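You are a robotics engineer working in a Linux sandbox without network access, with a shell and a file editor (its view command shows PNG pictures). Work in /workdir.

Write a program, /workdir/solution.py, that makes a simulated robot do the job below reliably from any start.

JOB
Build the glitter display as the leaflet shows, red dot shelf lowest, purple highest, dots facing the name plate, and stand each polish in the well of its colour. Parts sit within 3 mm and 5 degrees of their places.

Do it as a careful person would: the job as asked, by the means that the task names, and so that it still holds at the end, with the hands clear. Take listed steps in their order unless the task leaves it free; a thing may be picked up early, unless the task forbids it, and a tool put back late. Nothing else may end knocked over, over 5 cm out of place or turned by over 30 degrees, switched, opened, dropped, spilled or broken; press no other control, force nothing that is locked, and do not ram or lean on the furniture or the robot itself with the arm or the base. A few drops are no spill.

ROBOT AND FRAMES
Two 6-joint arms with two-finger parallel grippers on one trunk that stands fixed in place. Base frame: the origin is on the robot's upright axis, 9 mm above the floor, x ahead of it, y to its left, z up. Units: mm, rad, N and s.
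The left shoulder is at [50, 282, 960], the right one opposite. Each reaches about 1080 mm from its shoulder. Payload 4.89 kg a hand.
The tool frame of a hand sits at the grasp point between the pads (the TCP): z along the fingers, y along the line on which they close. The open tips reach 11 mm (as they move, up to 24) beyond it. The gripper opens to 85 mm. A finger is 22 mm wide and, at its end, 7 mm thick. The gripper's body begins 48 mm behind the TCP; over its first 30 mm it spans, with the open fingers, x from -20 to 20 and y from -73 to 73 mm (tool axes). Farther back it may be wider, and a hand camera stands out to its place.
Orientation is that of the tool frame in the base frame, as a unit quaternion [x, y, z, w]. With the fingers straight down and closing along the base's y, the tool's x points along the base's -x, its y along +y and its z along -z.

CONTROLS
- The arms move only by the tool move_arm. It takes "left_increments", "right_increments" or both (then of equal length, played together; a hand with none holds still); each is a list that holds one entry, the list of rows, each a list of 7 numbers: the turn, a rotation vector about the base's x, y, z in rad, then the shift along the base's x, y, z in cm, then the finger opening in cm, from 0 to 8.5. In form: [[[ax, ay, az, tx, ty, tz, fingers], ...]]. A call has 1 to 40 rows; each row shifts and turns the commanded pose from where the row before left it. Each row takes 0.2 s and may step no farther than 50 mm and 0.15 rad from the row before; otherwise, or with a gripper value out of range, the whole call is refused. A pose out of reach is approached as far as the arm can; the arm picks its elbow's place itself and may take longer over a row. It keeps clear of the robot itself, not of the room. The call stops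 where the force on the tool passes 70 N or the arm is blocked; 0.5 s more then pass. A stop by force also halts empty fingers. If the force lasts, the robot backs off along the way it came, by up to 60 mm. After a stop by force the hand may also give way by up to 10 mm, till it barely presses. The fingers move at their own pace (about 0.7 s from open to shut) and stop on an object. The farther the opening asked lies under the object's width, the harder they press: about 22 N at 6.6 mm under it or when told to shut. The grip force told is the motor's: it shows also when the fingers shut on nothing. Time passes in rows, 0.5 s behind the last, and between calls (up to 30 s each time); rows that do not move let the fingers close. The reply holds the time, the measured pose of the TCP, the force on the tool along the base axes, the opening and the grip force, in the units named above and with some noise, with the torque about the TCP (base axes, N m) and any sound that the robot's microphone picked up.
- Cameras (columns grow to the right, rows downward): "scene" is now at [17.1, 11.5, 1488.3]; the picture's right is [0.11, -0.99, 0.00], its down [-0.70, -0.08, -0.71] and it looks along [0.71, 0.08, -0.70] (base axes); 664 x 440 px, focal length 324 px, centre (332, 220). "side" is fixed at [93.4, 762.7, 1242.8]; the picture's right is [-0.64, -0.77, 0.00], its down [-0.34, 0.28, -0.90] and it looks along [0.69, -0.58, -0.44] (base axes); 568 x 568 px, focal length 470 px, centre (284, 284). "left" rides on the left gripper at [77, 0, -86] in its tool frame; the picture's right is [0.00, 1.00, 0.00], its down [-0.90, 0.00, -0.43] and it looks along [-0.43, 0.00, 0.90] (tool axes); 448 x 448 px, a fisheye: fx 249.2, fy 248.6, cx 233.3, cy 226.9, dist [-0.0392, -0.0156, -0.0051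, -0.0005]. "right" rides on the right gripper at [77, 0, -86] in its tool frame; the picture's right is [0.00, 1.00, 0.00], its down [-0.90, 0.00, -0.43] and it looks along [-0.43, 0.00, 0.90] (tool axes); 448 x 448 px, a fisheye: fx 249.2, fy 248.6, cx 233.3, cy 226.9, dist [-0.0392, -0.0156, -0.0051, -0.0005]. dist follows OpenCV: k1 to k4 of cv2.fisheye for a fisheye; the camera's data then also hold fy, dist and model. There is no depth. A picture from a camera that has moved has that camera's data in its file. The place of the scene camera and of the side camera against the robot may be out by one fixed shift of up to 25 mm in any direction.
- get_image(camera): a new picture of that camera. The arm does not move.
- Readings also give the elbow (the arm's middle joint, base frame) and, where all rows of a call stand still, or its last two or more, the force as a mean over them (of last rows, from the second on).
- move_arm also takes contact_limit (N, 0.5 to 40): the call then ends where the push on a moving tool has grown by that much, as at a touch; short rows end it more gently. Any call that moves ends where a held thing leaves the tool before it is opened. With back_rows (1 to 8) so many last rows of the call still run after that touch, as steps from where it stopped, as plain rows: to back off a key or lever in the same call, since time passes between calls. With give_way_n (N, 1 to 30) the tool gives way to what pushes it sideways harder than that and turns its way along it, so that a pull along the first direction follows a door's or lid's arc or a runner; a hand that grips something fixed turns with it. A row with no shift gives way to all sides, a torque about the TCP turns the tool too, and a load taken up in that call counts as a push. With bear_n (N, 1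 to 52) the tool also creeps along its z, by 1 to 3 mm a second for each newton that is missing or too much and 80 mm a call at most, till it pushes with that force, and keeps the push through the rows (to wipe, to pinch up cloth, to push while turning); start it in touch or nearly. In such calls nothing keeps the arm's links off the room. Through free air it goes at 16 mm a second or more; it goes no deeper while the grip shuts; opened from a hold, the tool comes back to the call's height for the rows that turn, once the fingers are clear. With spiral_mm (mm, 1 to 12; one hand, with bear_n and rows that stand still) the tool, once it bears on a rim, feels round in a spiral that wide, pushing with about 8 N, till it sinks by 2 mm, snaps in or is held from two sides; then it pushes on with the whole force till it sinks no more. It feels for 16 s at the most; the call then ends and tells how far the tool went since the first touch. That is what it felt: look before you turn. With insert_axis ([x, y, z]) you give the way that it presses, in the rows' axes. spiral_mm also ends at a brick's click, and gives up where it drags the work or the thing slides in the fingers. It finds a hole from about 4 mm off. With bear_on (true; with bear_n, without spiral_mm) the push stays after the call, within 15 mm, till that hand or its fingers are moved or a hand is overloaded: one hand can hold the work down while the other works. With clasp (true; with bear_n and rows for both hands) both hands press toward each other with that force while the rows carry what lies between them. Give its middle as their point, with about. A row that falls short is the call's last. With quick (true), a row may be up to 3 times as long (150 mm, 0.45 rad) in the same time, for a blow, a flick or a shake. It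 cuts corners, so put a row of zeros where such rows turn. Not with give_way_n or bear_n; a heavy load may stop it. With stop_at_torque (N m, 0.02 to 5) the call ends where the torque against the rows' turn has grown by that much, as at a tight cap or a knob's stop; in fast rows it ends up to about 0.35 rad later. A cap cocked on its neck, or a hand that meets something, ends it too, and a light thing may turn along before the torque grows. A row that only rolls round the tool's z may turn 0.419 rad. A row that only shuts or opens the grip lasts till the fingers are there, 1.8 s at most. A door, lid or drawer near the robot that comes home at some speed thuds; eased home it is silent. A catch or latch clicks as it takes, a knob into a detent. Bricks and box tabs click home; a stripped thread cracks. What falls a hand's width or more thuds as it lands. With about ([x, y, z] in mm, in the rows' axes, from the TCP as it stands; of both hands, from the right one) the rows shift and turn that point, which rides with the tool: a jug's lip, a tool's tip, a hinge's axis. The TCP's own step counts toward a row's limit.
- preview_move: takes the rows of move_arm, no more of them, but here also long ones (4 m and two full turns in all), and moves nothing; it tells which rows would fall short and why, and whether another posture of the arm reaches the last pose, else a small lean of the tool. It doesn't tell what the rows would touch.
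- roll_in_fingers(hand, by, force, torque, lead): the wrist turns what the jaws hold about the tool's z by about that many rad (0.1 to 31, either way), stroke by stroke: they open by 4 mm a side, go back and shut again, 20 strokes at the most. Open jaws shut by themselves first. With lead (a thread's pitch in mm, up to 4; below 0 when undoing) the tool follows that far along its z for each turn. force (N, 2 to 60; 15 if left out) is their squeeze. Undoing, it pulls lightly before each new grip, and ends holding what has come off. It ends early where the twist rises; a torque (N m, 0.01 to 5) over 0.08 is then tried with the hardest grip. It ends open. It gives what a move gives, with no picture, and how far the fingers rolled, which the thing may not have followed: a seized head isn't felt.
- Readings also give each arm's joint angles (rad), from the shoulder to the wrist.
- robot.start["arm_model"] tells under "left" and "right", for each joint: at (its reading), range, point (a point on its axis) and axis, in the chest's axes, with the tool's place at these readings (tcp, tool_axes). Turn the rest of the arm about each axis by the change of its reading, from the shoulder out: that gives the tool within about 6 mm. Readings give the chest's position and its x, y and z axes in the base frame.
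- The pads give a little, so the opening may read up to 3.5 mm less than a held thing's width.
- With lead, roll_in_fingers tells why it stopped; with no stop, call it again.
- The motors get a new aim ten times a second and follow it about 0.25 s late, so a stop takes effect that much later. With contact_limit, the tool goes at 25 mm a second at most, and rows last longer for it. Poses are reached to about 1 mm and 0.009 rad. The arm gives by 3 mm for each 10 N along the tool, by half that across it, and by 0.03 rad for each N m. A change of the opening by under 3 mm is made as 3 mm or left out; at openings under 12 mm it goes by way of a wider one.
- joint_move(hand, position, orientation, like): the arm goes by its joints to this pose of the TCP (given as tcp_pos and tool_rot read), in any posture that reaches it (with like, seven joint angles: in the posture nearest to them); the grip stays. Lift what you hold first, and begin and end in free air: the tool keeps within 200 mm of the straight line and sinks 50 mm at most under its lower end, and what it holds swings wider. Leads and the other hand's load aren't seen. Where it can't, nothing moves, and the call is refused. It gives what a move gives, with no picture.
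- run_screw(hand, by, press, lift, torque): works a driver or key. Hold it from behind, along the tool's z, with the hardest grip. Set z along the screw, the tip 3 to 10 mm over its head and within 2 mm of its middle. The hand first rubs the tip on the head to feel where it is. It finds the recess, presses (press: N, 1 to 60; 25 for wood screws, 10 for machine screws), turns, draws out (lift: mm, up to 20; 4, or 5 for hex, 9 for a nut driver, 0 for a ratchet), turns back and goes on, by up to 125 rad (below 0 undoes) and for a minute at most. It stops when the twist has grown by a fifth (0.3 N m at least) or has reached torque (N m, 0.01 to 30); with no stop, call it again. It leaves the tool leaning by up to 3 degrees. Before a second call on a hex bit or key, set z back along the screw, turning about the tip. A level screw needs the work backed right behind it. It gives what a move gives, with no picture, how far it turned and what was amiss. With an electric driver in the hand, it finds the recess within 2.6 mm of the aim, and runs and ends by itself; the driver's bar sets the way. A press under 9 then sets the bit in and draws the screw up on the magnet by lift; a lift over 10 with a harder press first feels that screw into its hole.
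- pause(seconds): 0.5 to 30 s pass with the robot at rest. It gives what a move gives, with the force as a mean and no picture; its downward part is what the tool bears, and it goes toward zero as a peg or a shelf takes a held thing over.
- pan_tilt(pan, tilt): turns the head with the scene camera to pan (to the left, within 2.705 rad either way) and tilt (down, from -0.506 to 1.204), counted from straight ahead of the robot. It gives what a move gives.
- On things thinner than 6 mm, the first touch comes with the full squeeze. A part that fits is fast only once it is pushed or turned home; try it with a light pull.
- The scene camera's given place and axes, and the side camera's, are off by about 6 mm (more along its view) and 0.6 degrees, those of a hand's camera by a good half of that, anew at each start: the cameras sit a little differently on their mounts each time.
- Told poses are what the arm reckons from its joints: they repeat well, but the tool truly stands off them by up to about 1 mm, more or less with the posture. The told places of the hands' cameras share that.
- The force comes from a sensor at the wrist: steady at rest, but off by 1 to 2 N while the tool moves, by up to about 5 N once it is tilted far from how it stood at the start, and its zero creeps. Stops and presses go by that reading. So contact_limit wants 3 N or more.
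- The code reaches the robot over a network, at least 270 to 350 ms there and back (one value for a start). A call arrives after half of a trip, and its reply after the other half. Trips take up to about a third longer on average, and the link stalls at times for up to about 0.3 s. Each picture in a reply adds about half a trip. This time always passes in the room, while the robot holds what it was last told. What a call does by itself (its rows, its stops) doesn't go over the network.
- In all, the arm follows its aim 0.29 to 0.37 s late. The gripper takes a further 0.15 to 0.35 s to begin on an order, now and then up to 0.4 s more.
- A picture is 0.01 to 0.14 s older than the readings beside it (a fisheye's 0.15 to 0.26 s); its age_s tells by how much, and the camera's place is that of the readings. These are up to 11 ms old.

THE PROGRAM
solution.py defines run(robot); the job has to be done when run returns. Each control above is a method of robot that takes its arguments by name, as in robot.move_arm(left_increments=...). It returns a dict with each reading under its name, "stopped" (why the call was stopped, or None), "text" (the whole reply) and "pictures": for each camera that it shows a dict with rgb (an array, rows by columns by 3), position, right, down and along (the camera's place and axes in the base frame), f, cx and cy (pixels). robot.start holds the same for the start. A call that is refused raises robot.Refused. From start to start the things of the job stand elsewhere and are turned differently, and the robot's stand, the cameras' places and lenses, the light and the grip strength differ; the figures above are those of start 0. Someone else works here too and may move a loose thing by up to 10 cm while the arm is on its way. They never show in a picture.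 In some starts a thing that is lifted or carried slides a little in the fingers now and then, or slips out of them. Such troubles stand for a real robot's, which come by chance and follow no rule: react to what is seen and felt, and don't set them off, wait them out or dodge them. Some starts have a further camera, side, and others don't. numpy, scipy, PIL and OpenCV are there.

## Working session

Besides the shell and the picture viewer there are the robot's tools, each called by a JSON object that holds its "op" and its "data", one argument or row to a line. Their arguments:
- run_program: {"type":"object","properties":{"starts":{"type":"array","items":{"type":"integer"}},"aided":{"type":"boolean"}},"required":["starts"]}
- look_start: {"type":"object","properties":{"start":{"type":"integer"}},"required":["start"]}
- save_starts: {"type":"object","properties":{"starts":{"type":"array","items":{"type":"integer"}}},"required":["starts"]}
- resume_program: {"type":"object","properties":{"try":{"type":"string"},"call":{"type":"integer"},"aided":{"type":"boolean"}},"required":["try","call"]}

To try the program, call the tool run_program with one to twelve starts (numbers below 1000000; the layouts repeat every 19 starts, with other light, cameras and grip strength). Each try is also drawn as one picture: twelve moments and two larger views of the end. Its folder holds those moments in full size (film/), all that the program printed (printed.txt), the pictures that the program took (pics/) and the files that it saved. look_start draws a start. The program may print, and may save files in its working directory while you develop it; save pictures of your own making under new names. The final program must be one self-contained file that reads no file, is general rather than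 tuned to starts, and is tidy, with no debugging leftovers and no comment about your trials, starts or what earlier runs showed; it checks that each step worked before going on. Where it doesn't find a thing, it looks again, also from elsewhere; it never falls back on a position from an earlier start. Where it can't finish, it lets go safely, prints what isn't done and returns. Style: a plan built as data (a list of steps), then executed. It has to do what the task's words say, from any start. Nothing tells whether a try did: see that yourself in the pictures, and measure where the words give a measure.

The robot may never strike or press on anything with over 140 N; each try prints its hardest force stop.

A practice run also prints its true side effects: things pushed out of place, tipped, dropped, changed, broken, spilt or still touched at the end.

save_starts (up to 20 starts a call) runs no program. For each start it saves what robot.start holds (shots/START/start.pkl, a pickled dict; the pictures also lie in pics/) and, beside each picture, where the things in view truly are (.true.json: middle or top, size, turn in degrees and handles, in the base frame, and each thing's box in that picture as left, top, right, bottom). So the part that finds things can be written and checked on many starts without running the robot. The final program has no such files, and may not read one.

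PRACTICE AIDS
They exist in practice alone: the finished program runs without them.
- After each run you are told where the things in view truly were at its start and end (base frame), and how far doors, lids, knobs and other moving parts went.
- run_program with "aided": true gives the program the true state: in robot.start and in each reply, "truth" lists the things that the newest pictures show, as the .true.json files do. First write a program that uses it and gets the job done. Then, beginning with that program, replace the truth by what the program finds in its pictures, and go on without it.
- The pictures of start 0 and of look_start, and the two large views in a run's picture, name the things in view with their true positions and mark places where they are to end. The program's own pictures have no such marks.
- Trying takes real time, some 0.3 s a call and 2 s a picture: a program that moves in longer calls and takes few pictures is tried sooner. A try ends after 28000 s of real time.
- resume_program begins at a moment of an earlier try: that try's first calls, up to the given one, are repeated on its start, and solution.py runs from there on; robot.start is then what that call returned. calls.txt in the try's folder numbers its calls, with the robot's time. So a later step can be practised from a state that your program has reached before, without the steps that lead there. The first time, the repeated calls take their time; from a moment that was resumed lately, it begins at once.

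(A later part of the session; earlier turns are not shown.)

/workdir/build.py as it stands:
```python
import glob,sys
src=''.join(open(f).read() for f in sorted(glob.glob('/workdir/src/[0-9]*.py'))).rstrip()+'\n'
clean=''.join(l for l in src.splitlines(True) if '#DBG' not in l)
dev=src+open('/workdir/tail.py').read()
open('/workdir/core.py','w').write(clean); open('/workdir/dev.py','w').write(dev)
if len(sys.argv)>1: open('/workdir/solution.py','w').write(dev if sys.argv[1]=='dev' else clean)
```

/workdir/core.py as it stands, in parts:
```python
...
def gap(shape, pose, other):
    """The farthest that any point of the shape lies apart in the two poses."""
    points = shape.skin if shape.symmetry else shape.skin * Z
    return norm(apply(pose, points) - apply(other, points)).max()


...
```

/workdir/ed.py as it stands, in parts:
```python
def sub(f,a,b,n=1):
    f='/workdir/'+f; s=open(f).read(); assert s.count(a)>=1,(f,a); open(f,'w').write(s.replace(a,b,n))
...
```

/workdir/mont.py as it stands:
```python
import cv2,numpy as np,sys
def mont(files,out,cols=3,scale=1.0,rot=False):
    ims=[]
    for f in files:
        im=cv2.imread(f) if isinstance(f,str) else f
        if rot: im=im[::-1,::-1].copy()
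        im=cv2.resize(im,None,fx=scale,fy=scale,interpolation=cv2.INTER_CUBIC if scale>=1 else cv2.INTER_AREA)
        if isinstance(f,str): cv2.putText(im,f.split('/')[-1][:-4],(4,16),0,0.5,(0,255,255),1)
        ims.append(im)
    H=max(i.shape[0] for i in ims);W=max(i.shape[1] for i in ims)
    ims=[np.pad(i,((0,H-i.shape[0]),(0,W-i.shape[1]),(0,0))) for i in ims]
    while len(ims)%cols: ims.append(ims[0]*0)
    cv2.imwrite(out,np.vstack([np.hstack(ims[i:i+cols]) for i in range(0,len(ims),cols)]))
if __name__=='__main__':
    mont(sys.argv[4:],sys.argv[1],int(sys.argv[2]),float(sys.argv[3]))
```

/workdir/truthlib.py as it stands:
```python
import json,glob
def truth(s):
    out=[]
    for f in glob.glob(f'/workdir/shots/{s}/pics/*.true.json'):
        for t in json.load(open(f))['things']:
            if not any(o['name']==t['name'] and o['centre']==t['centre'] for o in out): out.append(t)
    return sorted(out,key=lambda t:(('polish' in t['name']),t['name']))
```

```bash
cd /workdir && cat src/7_planner.py
```

```text
# ---------------------------------------------------------------------------------------------
# Choosing grasps and routes
# ---------------------------------------------------------------------------------------------

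HOVER = 45          # the height of the last look over a part's place
CRUISE = 100        # an empty hand travels at least so high over the table
SLIDE = 40          # the plinth is drawn nearer by so much at the most
AWKWARD = 7         # a cost from which a pose is better avoided
CROWDING = 90       # a neighbour this near may be in the hand's way
SAG = 20            # a load may slide down so far in the fingers
LINK_RADIUS = 46


def clearance(centres, radii, parts, enough=25):
    """For each part, its distance from each row of balls."""
    radii = np.broadcast_to(radii, centres.shape[:2])
    distances = np.full((len(parts), len(centres)), float(enough))
    for part, least in zip(parts, distances):
        skin = apply(part.pose, part.shape.skin)
        beyond = np.maximum(skin.min(0) - centres, centres - skin.max(0))
        near = np.maximum(np.maximum(beyond[..., 0], beyond[..., 1]), beyond[..., 2]) < radii + enough
        np.minimum.at(least, np.nonzero(near)[0], part.distance(centres[near]) - radii[near])
    return distances


class Grasps:
    """The ways to hold a shape, as tool poses in its frame, while it is turned from one pose into another."""

    def __init__(self, shape, start=UPRIGHT, end=UPRIGHT):
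        ups, lies, rows = np.array([start[2, :3], end[2, :3]]), lean_of(start) > 1, []
        floors = [(up, shape.hem if up[2] > 0.9 else np.min(shape.skin @ up) + 2.5) for up in ups]
        for (point, axis, width, cost), angle, sign in product(shape.pinches, np.radians(range(0, 360, 6)), (1, -1)):
            along = Rotation.from_rotvec(angle * axis).apply(np.roll(axis, 1))
            leans = np.arccos(np.clip(-ups @ along, -1, 1))
            if leans.max() > 1.06:
                continue
            tool = frame(point + (11 - fingertip(width)) * along)
            tool[:3, :3] = np.c_[np.cross(sign * axis, along), sign * axis, along]
            for up, floor in floors:
                lift = max(0, floor - np.min(apply(tool, grid([-11, 11], [0], [fingertip(width)])) @ up))
                tool, cost = shifted(tool, lift * up), cost + 0.3 * lift
            centres, radii = hand_balls(width)
            if np.max(abs(ups @ axis)) < 0.7 and np.min((shape.distance(apply(tool, centres)) - radii)[radii > 4]) > -0.5:
                # A part that is thin, or that lies, can be taken askew: it swings into line as the fingers shut.
                vertical = ups[0] @ tool[:3, :3]
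                skews = [(0.55 * vertical, 38, 9), (0.85 * vertical, 62, 16)] if lies else [(0.42 * X, 28, 8)] * (width <= 12)
                manners = [(0 * X, 12, 0), (0 * X, 6, 2), *skews, *((-skew, *rest) for skew, *rest in skews)]
                rows += [(tool, tool @ frame(turn=skew), width, width + play, cost + 1.25 * leans @ leans + extra)
                         for skew, play, extra in manners if width + play <= WIDE]
        self.count = len(rows)
        self.holding, self.taking, self.widths, self.openings, self.costs = (
            np.array([row[i] for row in rows]) for i in range(5))


@dataclass
class Move:
    """One arm's carrying of a part from where it is to a goal."""
    arm: Arm
    part: Part
    taking: np.ndarray      # the tool's pose in the part's frame before the fingers shut
    holding: np.ndarray     # and after
    width: float
    opening: float
    goal: np.ndarray
    final: bool             # whether the goal is the part's seat and not a spot on the table
    cost: float


class Planner:
    def __init__(self, arms, scene):
        self.arms, self.scene = arms, scene
        self.failed = []    # tool poses at which something went wrong

    def tool_costs(self, arm, tools, openings, obstacles):
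        """How awkward it is for the arm to take or leave a part at each tool pose; infinite if it cannot."""
        stretch = np.maximum(arm.stretch(tools), arm.stretch(shifted(tools, HOVER * Z)))
        roll = abs(arm.roll(tools))
        possible = (stretch < STRETCH_LIMIT - 2) & (roll < ROLL_LIMIT) & (tools[:, 2, 2] < -0.45)
        costs = np.where(possible, 2 * ramp(stretch, 770, STRETCH_LIMIT) ** 2 + 0.15 * roll, np.inf)
        for tool in self.failed:
            costs += 1.5 * ramp(norm((tools - tool)[:, :3, 3]) + 40 * norm((tools - tool)[:, :3, 0]), 30, 0)
        for opening in set(openings[possible]):
            chosen = possible & (openings == opening)
            hand, radii = hand_balls(opening)
            links = arm.link_balls(tools[chosen])
            centres = np.concatenate([apply(tools[chosen], hand), links], 1)
            radii = np.r_[radii, np.full(links.shape[1], LINK_RADIUS)]
            bulky = radii > 20
            room = np.min([clearance(centres + rise * Z, radii + 5 * bulky, obstacles, 12) for rise in (0, 20, HOVER)], 0)
            height = np.min((centres[..., 2] - radii)[:, bulky], 1) - self.scene.table
            costs[chosen] += np.where((room.min(0) > 0.3) & (height > 15),
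                                      4 * np.sum(ramp(room, 12, 0) ** 3, 0) + ramp(height, 100, 15), np.inf)
        return costs

    def options(self, shape, pose, tools, openings, so_far, obstacles):
        """For each arm and grasp: the cost with the shape at that pose, and the best of its turns that look alike."""
        turns = shape.turns() if lean_of(pose) < 0.1 else UPRIGHT[None]
        count = len(turns)
        costs = np.zeros((count, len(self.arms), len(tools))) + so_far
        for index, arm in enumerate(self.arms):
            usable = np.isfinite(costs[0, index])
            poses = (pose @ turns[:, None] @ tools[usable]).reshape(-1, 4, 4)
            costs[:, index, usable] += self.tool_costs(arm, poses, np.tile(openings[usable], count),
                                                       obstacles).reshape(count, -1)
        return costs.min(0), turns[costs.argmin(0)]

    def taking(self, part, grasps, obstacles):
        return self.options(part.shape, part.pose, grasps.taking, grasps.openings, grasps.costs, obstacles)

    def leaving(self, part, grasps, goal, so_far):
        return self.options(part.shape, goal, grasps.holding, grasps.widths + part.shape.play, so_far,
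                            self.scene.others(part))

    def gets_cut_off(self, part):
        """Whether the part can be taken now, but hardly once the parts before it have been built in."""
        grasps, around = Grasps(part.shape, part.pose, part.pose), self.scene.others(part)
        if not grasps.count:
            return False
        later = self.taking(part, grasps, around + self.scene.built_before(part))[0].min()
        return later > 6 and later > self.taking(part, grasps, around)[0].min() + 6

    def moves(self, part, rest, goals, final=False):
        """The best move to each of the goals that the part can be taken to; in all it lies in the same way."""
        grasps = Grasps(part.shape, part.pose, rest)
        if grasps.count:
            taking, turns = self.taking(part, grasps, self.scene.others(part))
            for goal in goals if np.isfinite(taking.min()) else []:
                costs, end_turns = self.leaving(part, grasps, goal, taking)
                arm, i = best = np.unravel_index(costs.argmin(), costs.shape)
                if np.isfinite(costs[best]):
                    yield Move(self.arms[arm], part, turns[best] @ grasps.taking[i], turns[best] @ grasps.holding[i],
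                               grasps.widths[i], grasps.openings[i], goal @ end_turns[best] @ inverse(turns[best]),
                               final, costs[best])

    def stopovers(self, part, rest, away_from=None):
        """Moves that leave the part on the table in the given rest, with the cost of going on from there."""
        ends = [UPRIGHT, *(ON_END if len(part.shape.rests) > 3 else [])]
        onward = next(grasps for grasps in (Grasps(part.shape, rest, end) for end in ends) if grasps.count)
        if rest is UPRIGHT:
            later = self.leaving(part, onward, self.scene.place_of(part), onward.costs)[0]
        else:
            later = onward.costs + (25 if Grasps(part.shape, rest).count else 50)
        obstacles = self.scene.others(part) + self.scene.built_before(part)
        spots = [spot for spot in self.spots(part, rest) if not away_from or away_from.distance(spot[:3, 3]) > 2 * CROWDING]
        for move in islice(self.moves(part, rest, spots[:200]), 30):
            again = self.options(part.shape, move.goal, onward.taking, onward.openings, later, obstacles)[0].min()
            if np.isfinite(again):
                yield replace(move, cost=move.cost + 4 + again)

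    def next_move(self, part, direct=True):
        """The move that takes the part to its seat, or to a spot from where that is easier, or a neighbour out of its way."""
        direct = direct and self.scene.stands(part)
        moves = list(self.moves(part, UPRIGHT, [self.scene.place_of(part)], True)) if direct else []
        for rest in part.shape.rests:
            if min((move.cost for move in moves), default=np.inf) > (5 if rest is UPRIGHT else 30):
                moves += self.stopovers(part, rest)
        for other in sorted(self.scene.loose(), key=part.distance_to):
            if not moves and other is not part and part.distance_to(other) < CROWDING:
                moves += self.stopovers(other, UPRIGHT, away_from=part)
        if not moves:
            raise Trouble(f"no way was found to move the {part.name}")
        return min(moves, key=lambda move: move.cost)

    def plinth_move(self, parts):
        """The short slide of the plinth that brings the seats of these parts into easy reach, if they are not."""
        plinth, around = self.scene.plinth, self.scene.others(self.scene.plinth)
        seats = [(part, Grasps(part.shape)) for part in parts]

        def worst_seat(pose):
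            return max(self.options(part.shape, pose @ part.seat, grasps.holding, grasps.widths, grasps.costs,
                                    [replace(plinth, pose=pose)])[0].min() for part, grasps in seats)

        moves, now = [], worst_seat(plinth.pose)
        if now > AWKWARD:
            grasps = Grasps(plinth.shape)
            taking = self.taking(plinth, grasps, around)[0]
            for shift in np.r_[SLIDE * circle(12), 0.6 * SLIDE * circle(12)]:
                goal = shifted(plinth.pose, shift)
                if min(replace(plinth, pose=goal).distance(apply(part.pose, part.shape.skin)).min() for part in around) > 10:
                    costs = self.leaving(plinth, grasps, goal, taking)[0]
                    arm, i = np.unravel_index(costs.argmin(), costs.shape)
                    moves.append(Move(self.arms[arm], plinth, grasps.taking[i], grasps.holding[i], grasps.widths[i],
                                      grasps.widths[i] + 6, goal, False, worst_seat(goal) + 0.1 * costs.min()))
        return min((move for move in moves if move.cost < now), key=lambda move: move.cost, default=None)

    def spots(self, part, rest):
        """Free poses on the table, well apart from each other; those in easy reach of both arms come first."""
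        yaws = np.arange(12 // (part.shape.symmetry or 12) if rest is UPRIGHT else 12) * np.pi / 6
        turned = np.array([frame(turn=yaw * Z) for yaw in yaws]) @ part.shape.set_down(rest, self.scene.table)
        poses = np.concatenate([shifted(turned, place) for place in grid(range(560, 980, 20), range(-500, 501, 20), [0])])
        poses = poses[self.scene.on_table(apply(poses, part.shape.skin)).all(1)]
        room = clearance(apply(poses, part.shape.skin), 0, self.scene.obstacles(part), 60).min(0)
        far = np.max([norm(poses[:, :3, 3] - arm.root) for arm in self.arms], 0)
        chosen = np.empty((0, 4, 4))
        for i in np.argsort(far - 3 * room):
            if room[i] > 15 and not np.any((norm((chosen - poses[i])[:, :3, 3]) < 35)
                                           & (norm((chosen - poses[i])[:, 0, :3]) < 0.1)):
                chosen = np.r_[chosen, [poses[i]]]
        return chosen

    def free_rise(self, arm, poses, opening):
        """How far each of the poses has to be raised for the arm and its load to be clear of everything."""
        hand, radii = hand_balls(opening)
        if arm.load:
            skin = apply(arm.held, arm.load.shape.skin)
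            hand, radii = np.r_[hand, skin, skin - SAG * arm.aim[2, :3]], np.r_[radii, np.full(2 * len(skin), 2)]
        rises, obstacles = np.zeros(len(poses)), self.scene.obstacles(arm.load)
        for rise in range(0, 300, 10):
            raised = arm.drawn_in(shifted(poses, rise * Z))
            centres = apply(raised, hand)
            rises[(np.min(centres[..., 2] - radii, 1) < self.scene.table + (12 if arm.load else CRUISE))
                  | (clearance(centres, radii, obstacles).min(0) < 15)
                  | (clearance(arm.link_balls(raised), LINK_RADIUS, obstacles).min(0) < 20)] = rise + 10
        return rises

    def in_free_air(self, arm, pose):
        """The pose, raised and drawn in as far as is needed for the wide open hand to be clear of everything."""
        rise = self.free_rise(arm, pose[None], WIDE)[0] if self.scene.obstacles(None) else 0
        return arm.drawn_in(shifted(pose, rise * Z))

    def route(self, arm, goal):
        """Poses that lead up, across and down to the goal. A load is carried no higher than it has to be."""
        if not self.scene.obstacles(arm.load):
            return list(arm.sweep(arm.aim, goal))
        across = arm.sweep(arm.aim, goal)
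        if arm.load:
            across[:, 2, 3] = across[:, 2, 3].min()
        heights = across[:, 2, 3] + self.free_rise(arm, across, arm.opening if arm.load else WIDE)
        apart = abs(np.arange(len(across)) - np.arange(len(across))[:, None])
        heights[[0, -1]] = np.maximum(heights[[0, -1]], (arm.aim[2, 3], goal[2, 3]))
        across[:, 2, 3] = np.max(heights - 25 * np.maximum(apart - 1, 0), 1)
        across = arm.drawn_in(across)
        return [across[0], *across, across[-1], goal]
```

```bash
cd /workdir && cat src/8_job.py src/9_plan.py; cat ev.sh; cat ed.py; cat fakesim.py
```

```text
# ---------------------------------------------------------------------------------------------
# What the robot does
# ---------------------------------------------------------------------------------------------

# Where the left hand's camera looks from (x, y, tilt), at first and when a part is still missing.
SURVEYS = ([(720, 120, 0.26), (840, 180, 0.17), (720, 340, 0.26), (840, 460, 0.17), (720, 560, 0.26), (620, 380, 0.1), (620, 100, 0.1)],
           [(540, 300, 0), (660, 10, 0), (820, 20, 0.4), (900, 320, 0.5), (860, 640, 0.35), (620, 700, 0.1)])


class Builder:
    def __init__(self, robot, parts):
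        self.arms = [Arm(robot, name) for name in ("left", "right")]
        self.parts, self.scene = parts, Scene(parts)
        self.planner = Planner(self.arms, self.scene)
        self.searches = 0       # how often it has looked around
        self.slid = False       # whether the plinth has had its one slide

    # The actions that the plan is made of

    def take_stock(self, step):
        self.find(self.scene.plinth)
        self.scene.mark_ground()

    def place_plinth(self, step):
        """Slides the plinth a little on the table if the arms could hardly build on it where it lies."""
        plinth = self.scene.plinth
        self.find(plinth)
        move = None if self.slid else self.planner.plinth_move([part for part in self.parts if part.shape.symmetry == 1])
        if move:
            note('MOVE', plinth, move)  #DBG
            self.take(move, step)
            try:
                self.slid = True
                move.arm.feel([move.goal @ move.holding], 25)
            finally:
                self.scene.put(plinth, shifted(plinth.pose, (move.arm.tool @ move.arm.held - plinth.pose)[:3, 3] * (1, 1, 0)))
                self.let_go(move.arm)
            self.scene.measure(plinth, [move.arm.look()])

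    def clear_the_way(self, step):
        """Moves those parts to handy spots that the display would cut off before their turn comes."""
        self.find(self.scene.plinth)
        for part in self.scene.loose():
            if self.planner.gets_cut_off(part):
                self.carry(self.planner.next_move(part, direct=False), step)

    def bring(self, step):
        """Takes the step's part to its seat, or one stage on its way there."""
        self.find(step.part, self.scene.plinth)
        if not step.part.built:
            self.carry(self.planner.next_move(step.part), step)

    def inspect(self, step):
        """Checks from several sides that the polishes, and so the shelves under them, and the plate still sit right."""
        plinth = self.scene.plinth
        self.find(plinth)
        views = self.look_around(apply(plinth.pose, np.array([(0, -30, 0)]))[0])
        self.scene.measure(plinth, views)
        self.scene.check_seats([part for part in self.parts if part.built and part.kind in ("polish", "plate")], views)

    def withdraw(self, step):
        self.make_room(None)

    # Looking

    def look_from(self, arm, x, y, tilt):
        """A picture with the camera high over (x, y)."""
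        pose = frame(turn=-tilt * Y) @ DOWN
        pose = shifted(pose, (x, y, arm.root[2] + 110) - pose[:3, :3] @ arm.told_mount[:3, 3])
        self.travel(arm, self.planner.in_free_air(arm, pose))
        return arm.picture()

    def look_around(self, place):
        """Views of a place from four sides, and from other sides each time."""
        arm = min(self.arms, key=lambda arm: norm(place - arm.root) - 100 * arm.is_out())
        self.searches += 1
        sides = np.roll(circle(16), self.searches % 4, 0)[::4]
        return [arm.view(self.look_from(arm, *(place + side * (75, 100, 0) - 65 * X)[:2], 0.2)) for side in sides]

    def look_closely(self, arm, tool, over_first=False):
        """Views of what is at this tool pose, from aside and from over it."""
        side = np.sign(-tool[:3, 1] @ self.scene.plinth.pose[:3, 1]) or 1
        aside = arm.rolled(tool @ frame((-50, 90 * side, -100)), arm.roll(tool))
        views = []
        for pose in [aside, shifted(tool, HOVER * Z)][::-1 if over_first else 1]:
            self.travel(arm, self.planner.in_free_air(arm, pose))
            views.append(arm.look())
        return views

    def survey(self):
        """Looks over the whole table, and again from elsewhere if a part is still missing."""
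        views = []
        for stations in SURVEYS:
            for arm in self.arms:
                pictures = [self.look_from(arm, x, arm.side * y, tilt) for x, y, tilt in stations]
                if arm.mount is arm.told_mount:
                    arm.mount = calibrate(pictures, arm.told_mount)
                views += map(arm.view, pictures)
            if self.scene.table is None:
                self.scene.find_table(views)
            if self.scene.table is not None:
                self.scene.identify(views, (480, -800), (1250, 900), fallen=stations is SURVEYS[-1])
            if not self.scene.missing():
                return

    def find(self, *needed):
        """Looks for the parts that have left their places, first near them and then everywhere."""
        searched = []
        while strays := [part for part in self.scene.missing() if part.pose is not None and part not in searched]:
            searched.append(strays[0])
            place = strays[0].pose[:3, 3]
            views = self.look_around(place)
            self.scene.review(self.scene.loose(), views)
            self.scene.identify(views, place[:2] - 280, place[:2] + 280, fallen=True)
            note('refound', strays[0], strays[0].found, strays[0].built)  #DBG
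        if not all(part.found for part in needed):
            self.survey()
        for part in needed:
            if not part.found:
                raise Trouble(f"the {part.name} is not to be seen")

    # Handling

    def make_room(self, arm):
        for other in self.arms:
            if other is not arm and other.is_out():
                other.follow(self.planner.route(other, other.home))

    def travel(self, arm, goal):
        self.make_room(arm)
        arm.follow(self.planner.route(arm, goal), settle=2)

    def take(self, move, step):
        arm, part, expected = move.arm, move.part, move.part.pose
        views = self.look_closely(arm, expected @ move.taking)
        self.scene.measure(part, views)
        around = [other for other in self.scene.loose() if other is not part]
        if step.tries <= step.limit // 2:    # a neighbour that is hard to make out must not use up all tries
            self.scene.review(around, views)
        if gap(part.shape, expected, part.pose) > 6 or not all(other.found for other in around):
            raise Trouble("something has been moved")
        tool = part.pose @ move.taking
        arm.grip(move.opening)
        arm.feel([shifted(tool, 35 * Z), shifted(tool, 3 * Z), tool], 6)
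        if arm.tool[2, 3] - tool[2, 3] > 2.5:
            raise Trouble("the fingers met something on their way down")
        arm.grip(0)
        note('grip', part, arm.opening)  #DBG
        if abs(arm.opening - move.width) > 3.5:
            self.scene.lose(part)
            raise Trouble("the fingers did not get hold of it")
        miss = inverse(arm.tool) @ tool
        arm.load, arm.origin = part, part.pose
        arm.held = frame(miss[:3, 3] * (1, 0, 1), turn_of(miss) * Y) @ inverse(move.holding)

    def seen_in_hand(self, arm, view, held, reaches):
        """The load's pose in the tool frame, as the view shows it."""
        pads = view.tool @ frame((fingertip(arm.opening) - 11) * Z)
        fit = self.scene.fit(arm.load, view.tool @ held, [view], freedom=IN_HAND, pivot=pads, reaches=reaches)
        note('hand', arm.load, fit, view.tool @ held, pads)  #DBG
        return inverse(view.tool) @ fit.pose

    def put_down(self, arm, goal):
        tool = goal @ inverse(arm.held)
        self.travel(arm, shifted(tool, 20 * Z))
        arm.feel([shifted(tool, 8 * Z), shifted(tool, -5 * Z)], 4)

    def insert(self, arm, goal, way_in):
        """Lowers the load into its seat, feeling round for it if need be; tells whether it went home."""
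        home, slack = goal @ inverse(arm.held), arm.load.shape.slack
        arm.feel([*(shifted(home, offset) for offset in way_in), shifted(home, -4 * Z)], 5)
        note('insert', arm.load, arm.tool[2, 3] - home[2, 3], (arm.tool - home)[:2, 3])  #DBG
        if slack < arm.tool[2, 3] - home[2, 3] < 18:
            arm.send([arm.aim] * 2, bear_n=9, spiral_mm=4, insert_axis=[0, 0, -1])
            note('spiral', arm.load, arm.tool[2, 3] - home[2, 3], (arm.tool - home)[:2, 3])  #DBG
        return arm.tool[2, 3] - home[2, 3] < slack + 2.5

    def put_in(self, move, step):
        """Takes the load into its seat, allowing for a slide in the fingers and for a shift of the plinth."""
        arm, part, plinth = move.arm, move.part, self.scene.plinth
        seat, way_in = inverse(plinth.pose) @ move.goal, np.array(step.way_in) @ plinth.pose[:3, :3].T
        taken, at_first = arm.held, self.seen_in_hand(arm, arm.look(), arm.held, (5, 3, 2, 2))
        self.travel(arm, shifted(move.goal @ inverse(taken), way_in[0]))
        for _ in range(2):
            view = arm.look()
            now = self.seen_in_hand(arm, view, at_first, (12, 9, 7, 5, 3, 2, 2))
            slid = part.shape.symmetry and gap(part.shape, at_first, now) > 3.5
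            if slid: note('SLID', part, gap(part.shape, at_first, now))  #DBG
            arm.held = now @ inverse(at_first) @ taken if slid else taken
            part.pose = view.tool @ arm.held
            self.scene.measure(plinth, [view])
            if self.insert(arm, plinth.pose @ seat, way_in):
                return
            way_out = [shifted(plinth.pose @ seat @ inverse(arm.held), offset) for offset in way_in[::-1]]
            arm.follow([shifted(arm.aim, 5 * Z), *(pose for pose in way_out if pose[2, 3] > arm.aim[2, 3] + 5)], settle=2)
        raise Trouble("it would not go into its seat")

    def let_go(self, arm):
        """Opens the fingers just enough, rises, and opens them wide."""
        play, arm.load = arm.load.shape.play if arm.load else 9, None
        if arm.asked == 0:
            arm.grip(min(arm.opening + play, WIDE))
        way = [arm.drawn_in(shifted(arm.aim, rise * Z)) for rise in (10, 25, HOVER)]
        arm.follow([*way, self.planner.in_free_air(arm, way[-1])])
        arm.grip(WIDE)

    def carry(self, move, step):
        """Carries out a move, and checks by sight that the part has been left where it should be."""
        note('MOVE', move.part, move)  #DBG
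        arm, part, tools = move.arm, move.part, [move.part.pose @ move.taking, move.goal @ move.holding]
        try:
            self.take(move, step)
            if move.final:
                self.put_in(move, step)
                self.scene.build_in(part)
            else:
                self.put_down(arm, move.goal)
                self.scene.put(part, move.goal)
        except Trouble:
            self.planner.failed.append(tools[bool(arm.load)])
            raise
        self.let_go(arm)
        views = self.look_closely(arm, tools[1], over_first=True)
        if move.final:
            with suppress(Trouble):
                self.scene.measure(self.scene.plinth, views)
            self.scene.check_seats([part], views)
        else:
            self.scene.measure(part, views)

    def put_back(self, arm):
        """Puts the load down where it came from, or else on whatever is under it."""
        try:
            self.put_down(arm, arm.origin)
        except Trouble:
            arm.feel([arm.load.shape.set_down(arm.aim @ arm.held, self.scene.table) @ inverse(arm.held)], 4)

    def recover(self):
        """Brings both hands into free air, open and empty."""
        for arm in self.arms:
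            if arm.load:
                with suppress(Trouble):
                    if arm.opening > EMPTY:
                        self.put_back(arm)
                pose = arm.tool @ arm.held
                arm.load.pose = pose if arm.opening > EMPTY else arm.load.shape.set_down(pose, self.scene.table)
                self.scene.lose(arm.load)
            if arm.asked < WIDE:
                self.let_go(arm)


# ---------------------------------------------------------------------------------------------
# The plan
# ---------------------------------------------------------------------------------------------

@dataclass(eq=False)
class Step:
    title: str
    action: callable
    needs: list                 # the steps that have to be done before
    part: Part = None           # the part that it builds in
    way_in: tuple = ((0, 0, HOVER), (0, 0, 13))     # the places that this part passes, from its seat
    needed: bool = True         # false if it only eases later steps
    limit: int = 12             # how often it may be tried
    tries: int = 0
    ran: bool = False           # whether its action has run to its end

    @property
    def done(self):
        return self.part.built if self.part else self.ran

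    @property
    def due(self):
        return not self.done and self.tries < self.limit and all(step.done for step in self.needs)


def make_plan():
    """The leaflet's steps in its order, with a look over the table before and a check after."""
    def build(name, shape, seat, needs, **manner):
        return Step(f"seat the {name}", Builder.bring, needs, Part(name, shape, seat), **manner)

    stock = [Step("find the parts", Builder.take_stock, [], limit=3)]
    cheeks = [build(f"{side} cheek", cheek_shape(), frame((x, CHEEK_Y, SLOT_FLOOR)), stock)
              for side, x in (("left", -CHEEK_X), ("right", CHEEK_X))]
    shelves = []
    for row, (y, z) in zip(ROWS, STEPS):
        shelves.append(build(f"{row[0]} dot shelf", shelf_shape(row), frame((0, CHEEK_Y + y, SLOT_FLOOR + z)),
                             cheeks + shelves, way_in=((0, -4, HOVER), (0, -4, 20), (0, 0, 17))))
    polishes = [build(f"{colour} polish", polish_shape(colour), shelf.part.seat @ frame((x, 0, WELL_FLOOR)), shelves)
                for shelf, row in zip(shelves, ROWS) for colour, x in zip(row, well_places(row))]
    plate = build("name plate", plate_shape(), frame((0, PLATE_Y, SLOT_FLOOR)), shelves)
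    plan = [*stock, Step("bring the plinth into reach", Builder.place_plinth, stock, needed=False, limit=4)]
    for step in (*cheeks, *shelves, *reversed(polishes), plate):
        plan += [Step("clear the way", Builder.clear_the_way, step.needs, needed=False, limit=4), step]
    return plan + [Step("check the display", Builder.inspect, stock), Step("take the hands away", Builder.withdraw, [])]


def run(robot):
    plan = make_plan()
    builder = Builder(robot, [step.part for step in plan if step.part])
    while step := next((step for step in plan if step.due), None):
        step.tries += 1
        try:
            builder.recover()
            step.action(builder, step)
            step.ran = True
        except Trouble as trouble:
            print(f"Trying to {step.title}: {trouble}")
            if 'not to be seen' in str(trouble) or 'no way' in str(trouble): step.tries += 5  #DBG
    undone = [step.title for step in plan if step.needed and not step.done]
    print("Not done: " + "; ".join(undone) if undone else "The display is built.")
for d in /workdir/runs/$1_start*; do echo "== ${d##*/}"; grep -v -E "^[0-9]+ (cmp|last|grip|hand|insert|spiral|seated|cocked|MOVE|ident) " $d/notes.txt | cut -c1-${3:-150} | sed 's/Trying to seat the //' | head -${2:-14}; done
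def sub(f,a,b,n=1):
    f='/workdir/'+f; s=open(f).read(); assert s.count(a)>=1,(f,a); open(f,'w').write(s.replace(a,b,n))
def between(f,a,b,new):
    f='/workdir/'+f; s=open(f).read(); i=s.index(a); j=s.index(b,i) if b else len(s); open(f,'w').write(s[:i]+new+s[j:])
"""Blind smoke test of the motion code: perfect robot, vision stubbed."""
import sys,pickle,time,dev
from dev import *
from truthlib import truth
class Fake:
    class Refused(Exception): pass
    def __init__(s,n):
        s.start=pickle.load(open(f'shots/{n}/start.pkl','rb')); s.p={h:frame(s.start[h+'_tcp_pos'],np.pi*Y) for h in('left','right')}; s.rows=0; s.w=0
    def move_arm(s,**k):
        h='left' if 'left_increments' in k else 'right'; R=np.array(k[h+'_increments'][0]); assert len(R)<=40 and norm(R[:,:3]).max()<.15 and norm(R[:,3:6]).max()<5
        for r in R: s.p[h]=nudged(s.p[h],np.r_[10*r[3:6],r[:3]],frame(s.p[h][:3,3])); a=B.arms[h=='right']; assert a.stretch(s.p[h])<815.5 and abs(a.roll(s.p[h]))<3.04,(a.stretch(s.p[h]),a.roll(s.p[h]))
        s.rows+=len(R)
        return {h+'_tcp_pos':s.p[h][:3,3],h+'_tool_rot':Rotation.from_matrix(s.p[h][:3,:3]).as_quat(),h+'_opening':R[-1,6]*10 or s.w,'stopped':None}
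n=int(sys.argv[1]); rob=Fake(n); plan=make_plan(); B=Builder(rob,[s.part for s in plan if s.part]); sc=B.scene; T=truth(n); sc.table=T[0]['foot_top_z'][0]
for p in sc.parts:
    tt=[t for t in T if {'polish':p.name.split()[0]+' glitter','cheek':'cheek'}.get(p.kind,p.name) in t['name']]
    t=tt[0] if tt else dict(centre=[800,560],yaw=0); tt and T.remove(t); sc.put(p,frame([*t['centre'][:2],sc.table],np.radians(t['yaw'])*Z))
    if p.name in sys.argv[2:]: p.pose=p.shape.set_down(p.pose@p.shape.rests[-1],sc.table)
import types
Arm.picture=lambda s:0; Arm.view=lambda s,p:types.SimpleNamespace(tool=s.tool); sc.measure=sc.review=sc.check_seats=sc.identify=lambda *a,**k:0; B.seen_in_hand=lambda a,v,h,r:h; dev.calibrate=lambda p,m:m
def nt(tag,part,*a):
    if tag=='MOVE':
        rob.w=a[0].width
        if part.name in sys.argv[2:]: note(tag,part,*a)
dev.note=nt; t0=time.time(); B.survey(); dev.make_plan=lambda:plan; dev.Builder=lambda *a:B; dev._run(rob)
print('rows',rob.rows,'cpu',time.time()-t0)
```

```bash
cd /workdir && python3 - <<'E'
from ed import *
sub('src/8_job.py','''            slid = part.shape.symmetry and gap(part.shape, at_first, now) > 3.5''','''            slid = part.kind in ("cheek", "shelf") and gap(part.shape, at_first, now) > 4.5''')
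E
python3 build.py dev && (for n in 0 3; do timeout 500 python3 fakesim.py $n; done) & (cd /workdir; sleep 2; timeout 500 python3 fakesim.py 5 "name plate" "left cheek" "pink polish"; timeout 300 python3 fakesim.py 12); wait
```

```text
The display is built.
rows 2118 cpu 100.49129152297974
0 MOVE left cheek left lean 0 roll -0.4>0.2 at [-5.5 -68.0 11.0] cost 42.8 final False goal [740.0 20.0 749.0]
0 MOVE left cheek right lean 54 roll -0.8>0.3 at [-9.9 50.0 68.0] cost 15.0 final False goal [720.0 -140.0 741.0]
0 MOVE left cheek left lean 36 roll -0.1>-0.2 at [0.0 50.0 68.0] cost 3.4 final True goal [1019.7 168.6 755.0]
Trying to seat the pink polish: no way was found to move the pink polish
Trying to seat the pink polish: no way was found to move the pink polish
0 MOVE name plate right lean 42 roll 1.6>0.4 at [-30.0 12.0 15.0] cost 39.5 final False goal [640.0 -40.0 801.0]
0 MOVE name plate right lean 36 roll -0.6>0.4 at [0.0 0.0 31.4] cost 17.9 final False goal [700.0 -40.0 741.0]
0 MOVE name plate left lean 0 roll -0.5>-0.1 at [-26.8 0.0 27.0] cost 8.6 final True goal [900.3 256.8 755.0]
Not done: seat the pink polish
rows 2601 cpu 100.8604166507721
The display is built.
rows 2162 cpu 69.06941747665405
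The display is built.
rows 1875 cpu 83.62236213684082
```

```bash
cd /workdir && cat t_mem.py; cat stat10.py; cat pick.py; ls runs | tail -14; free -m
```

```text
import resource,time,replay,dev,sys,cProfile
f=replay.Fake(sys.argv[1],30); f.log=f.log[:31]
m0=resource.getrusage(0).ru_maxrss; t=time.time()
import tracemalloc; tracemalloc.start()
try: dev.run(f)
except replay.Stop: pass
print(m0/1e3,resource.getrusage(0).ru_maxrss/1e3,tracemalloc.get_traced_memory()[1]/1e6,time.time()-t)
import re,sys,glob,numpy as np
from collections import defaultdict
S=defaultdict(list)
for f in sorted(glob.glob(f'runs/{sys.argv[1]}_*/notes.txt')):
    for l in open(f):
        m=re.match(r'(\d+) (insert|spiral) ([a-z ]+) (-?[\d.]+) \[(.*?)\]',l)
        if m: S[m[2],m[3].split()[-1]].append((float(m[4]),np.hypot(*map(float,m[5].split())),f[14:-10]+':'+m[1]))
        m=re.match(r'(\d+) (last|hand|seated) ([a-z ]+) seen (\S+) e (\S+) p (\S+)',l)
        if m and float(m[6])>0: S[m[2],m[3].split()[-1]].append((round(float(m[5])*(float(m[6]) if m[2]!='hand' else 1),2),0,f[14:-10]+':'+m[1]+m[3][:3]))
for k,v in sorted(S.items()):
    a=np.array([x[0] for x in v]); v.sort()
    print(k,len(a),np.percentile(a,[0,5,25,50,75,95,100]).round(2).tolist(),[(x[0],round(x[1]),x[2]) for x in v[-3:]] if k[0]=='spiral' else [(x[0],x[2]) for x in v[:3]] if k[0]!='insert' else '')
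import sys,glob,cv2
from mont import mont
ims=[]
for a in sys.argv[3:]:
    run,ns=a.split(':'); d=f'/workdir/runs/{run}/'
    idx=[int(l.split()[0]) for l in open(d+'calls.txt') if 'get_image' in l]; fs=sorted((f for f in glob.glob(d+'pics/*.png') if '/000_' not in f),key=lambda g:int(g.split('/')[-1].split('_')[0]))
    idx=idx[len(idx)-len(fs):]
    for n in map(int,ns.split(',')):
        j=min(range(len(idx)),key=lambda j:abs(idx[j]-n)); im=((cv2.imread(fs[j])[::-1,::-1]/255.)**.7*255).astype('uint8').copy(); cv2.putText(im,f'{run[4:]}:{idx[j]}',(4,20),0,.7,(0,255,255),2); ims.append(im)
mont(ims,'/workdir/pics/a.png',int(sys.argv[1]),float(sys.argv[2]))
009_start17
009_start8
010_start19
010_start20
010_start23
010_start26
010_start27
010_start29
010_start31
010_start32
010_start33
010_start34
010_start36
010_start37
               total        used        free      shared  buff/cache   available
Mem:            3984         323        3254          13         633        3660
Swap:              0           0           0
```

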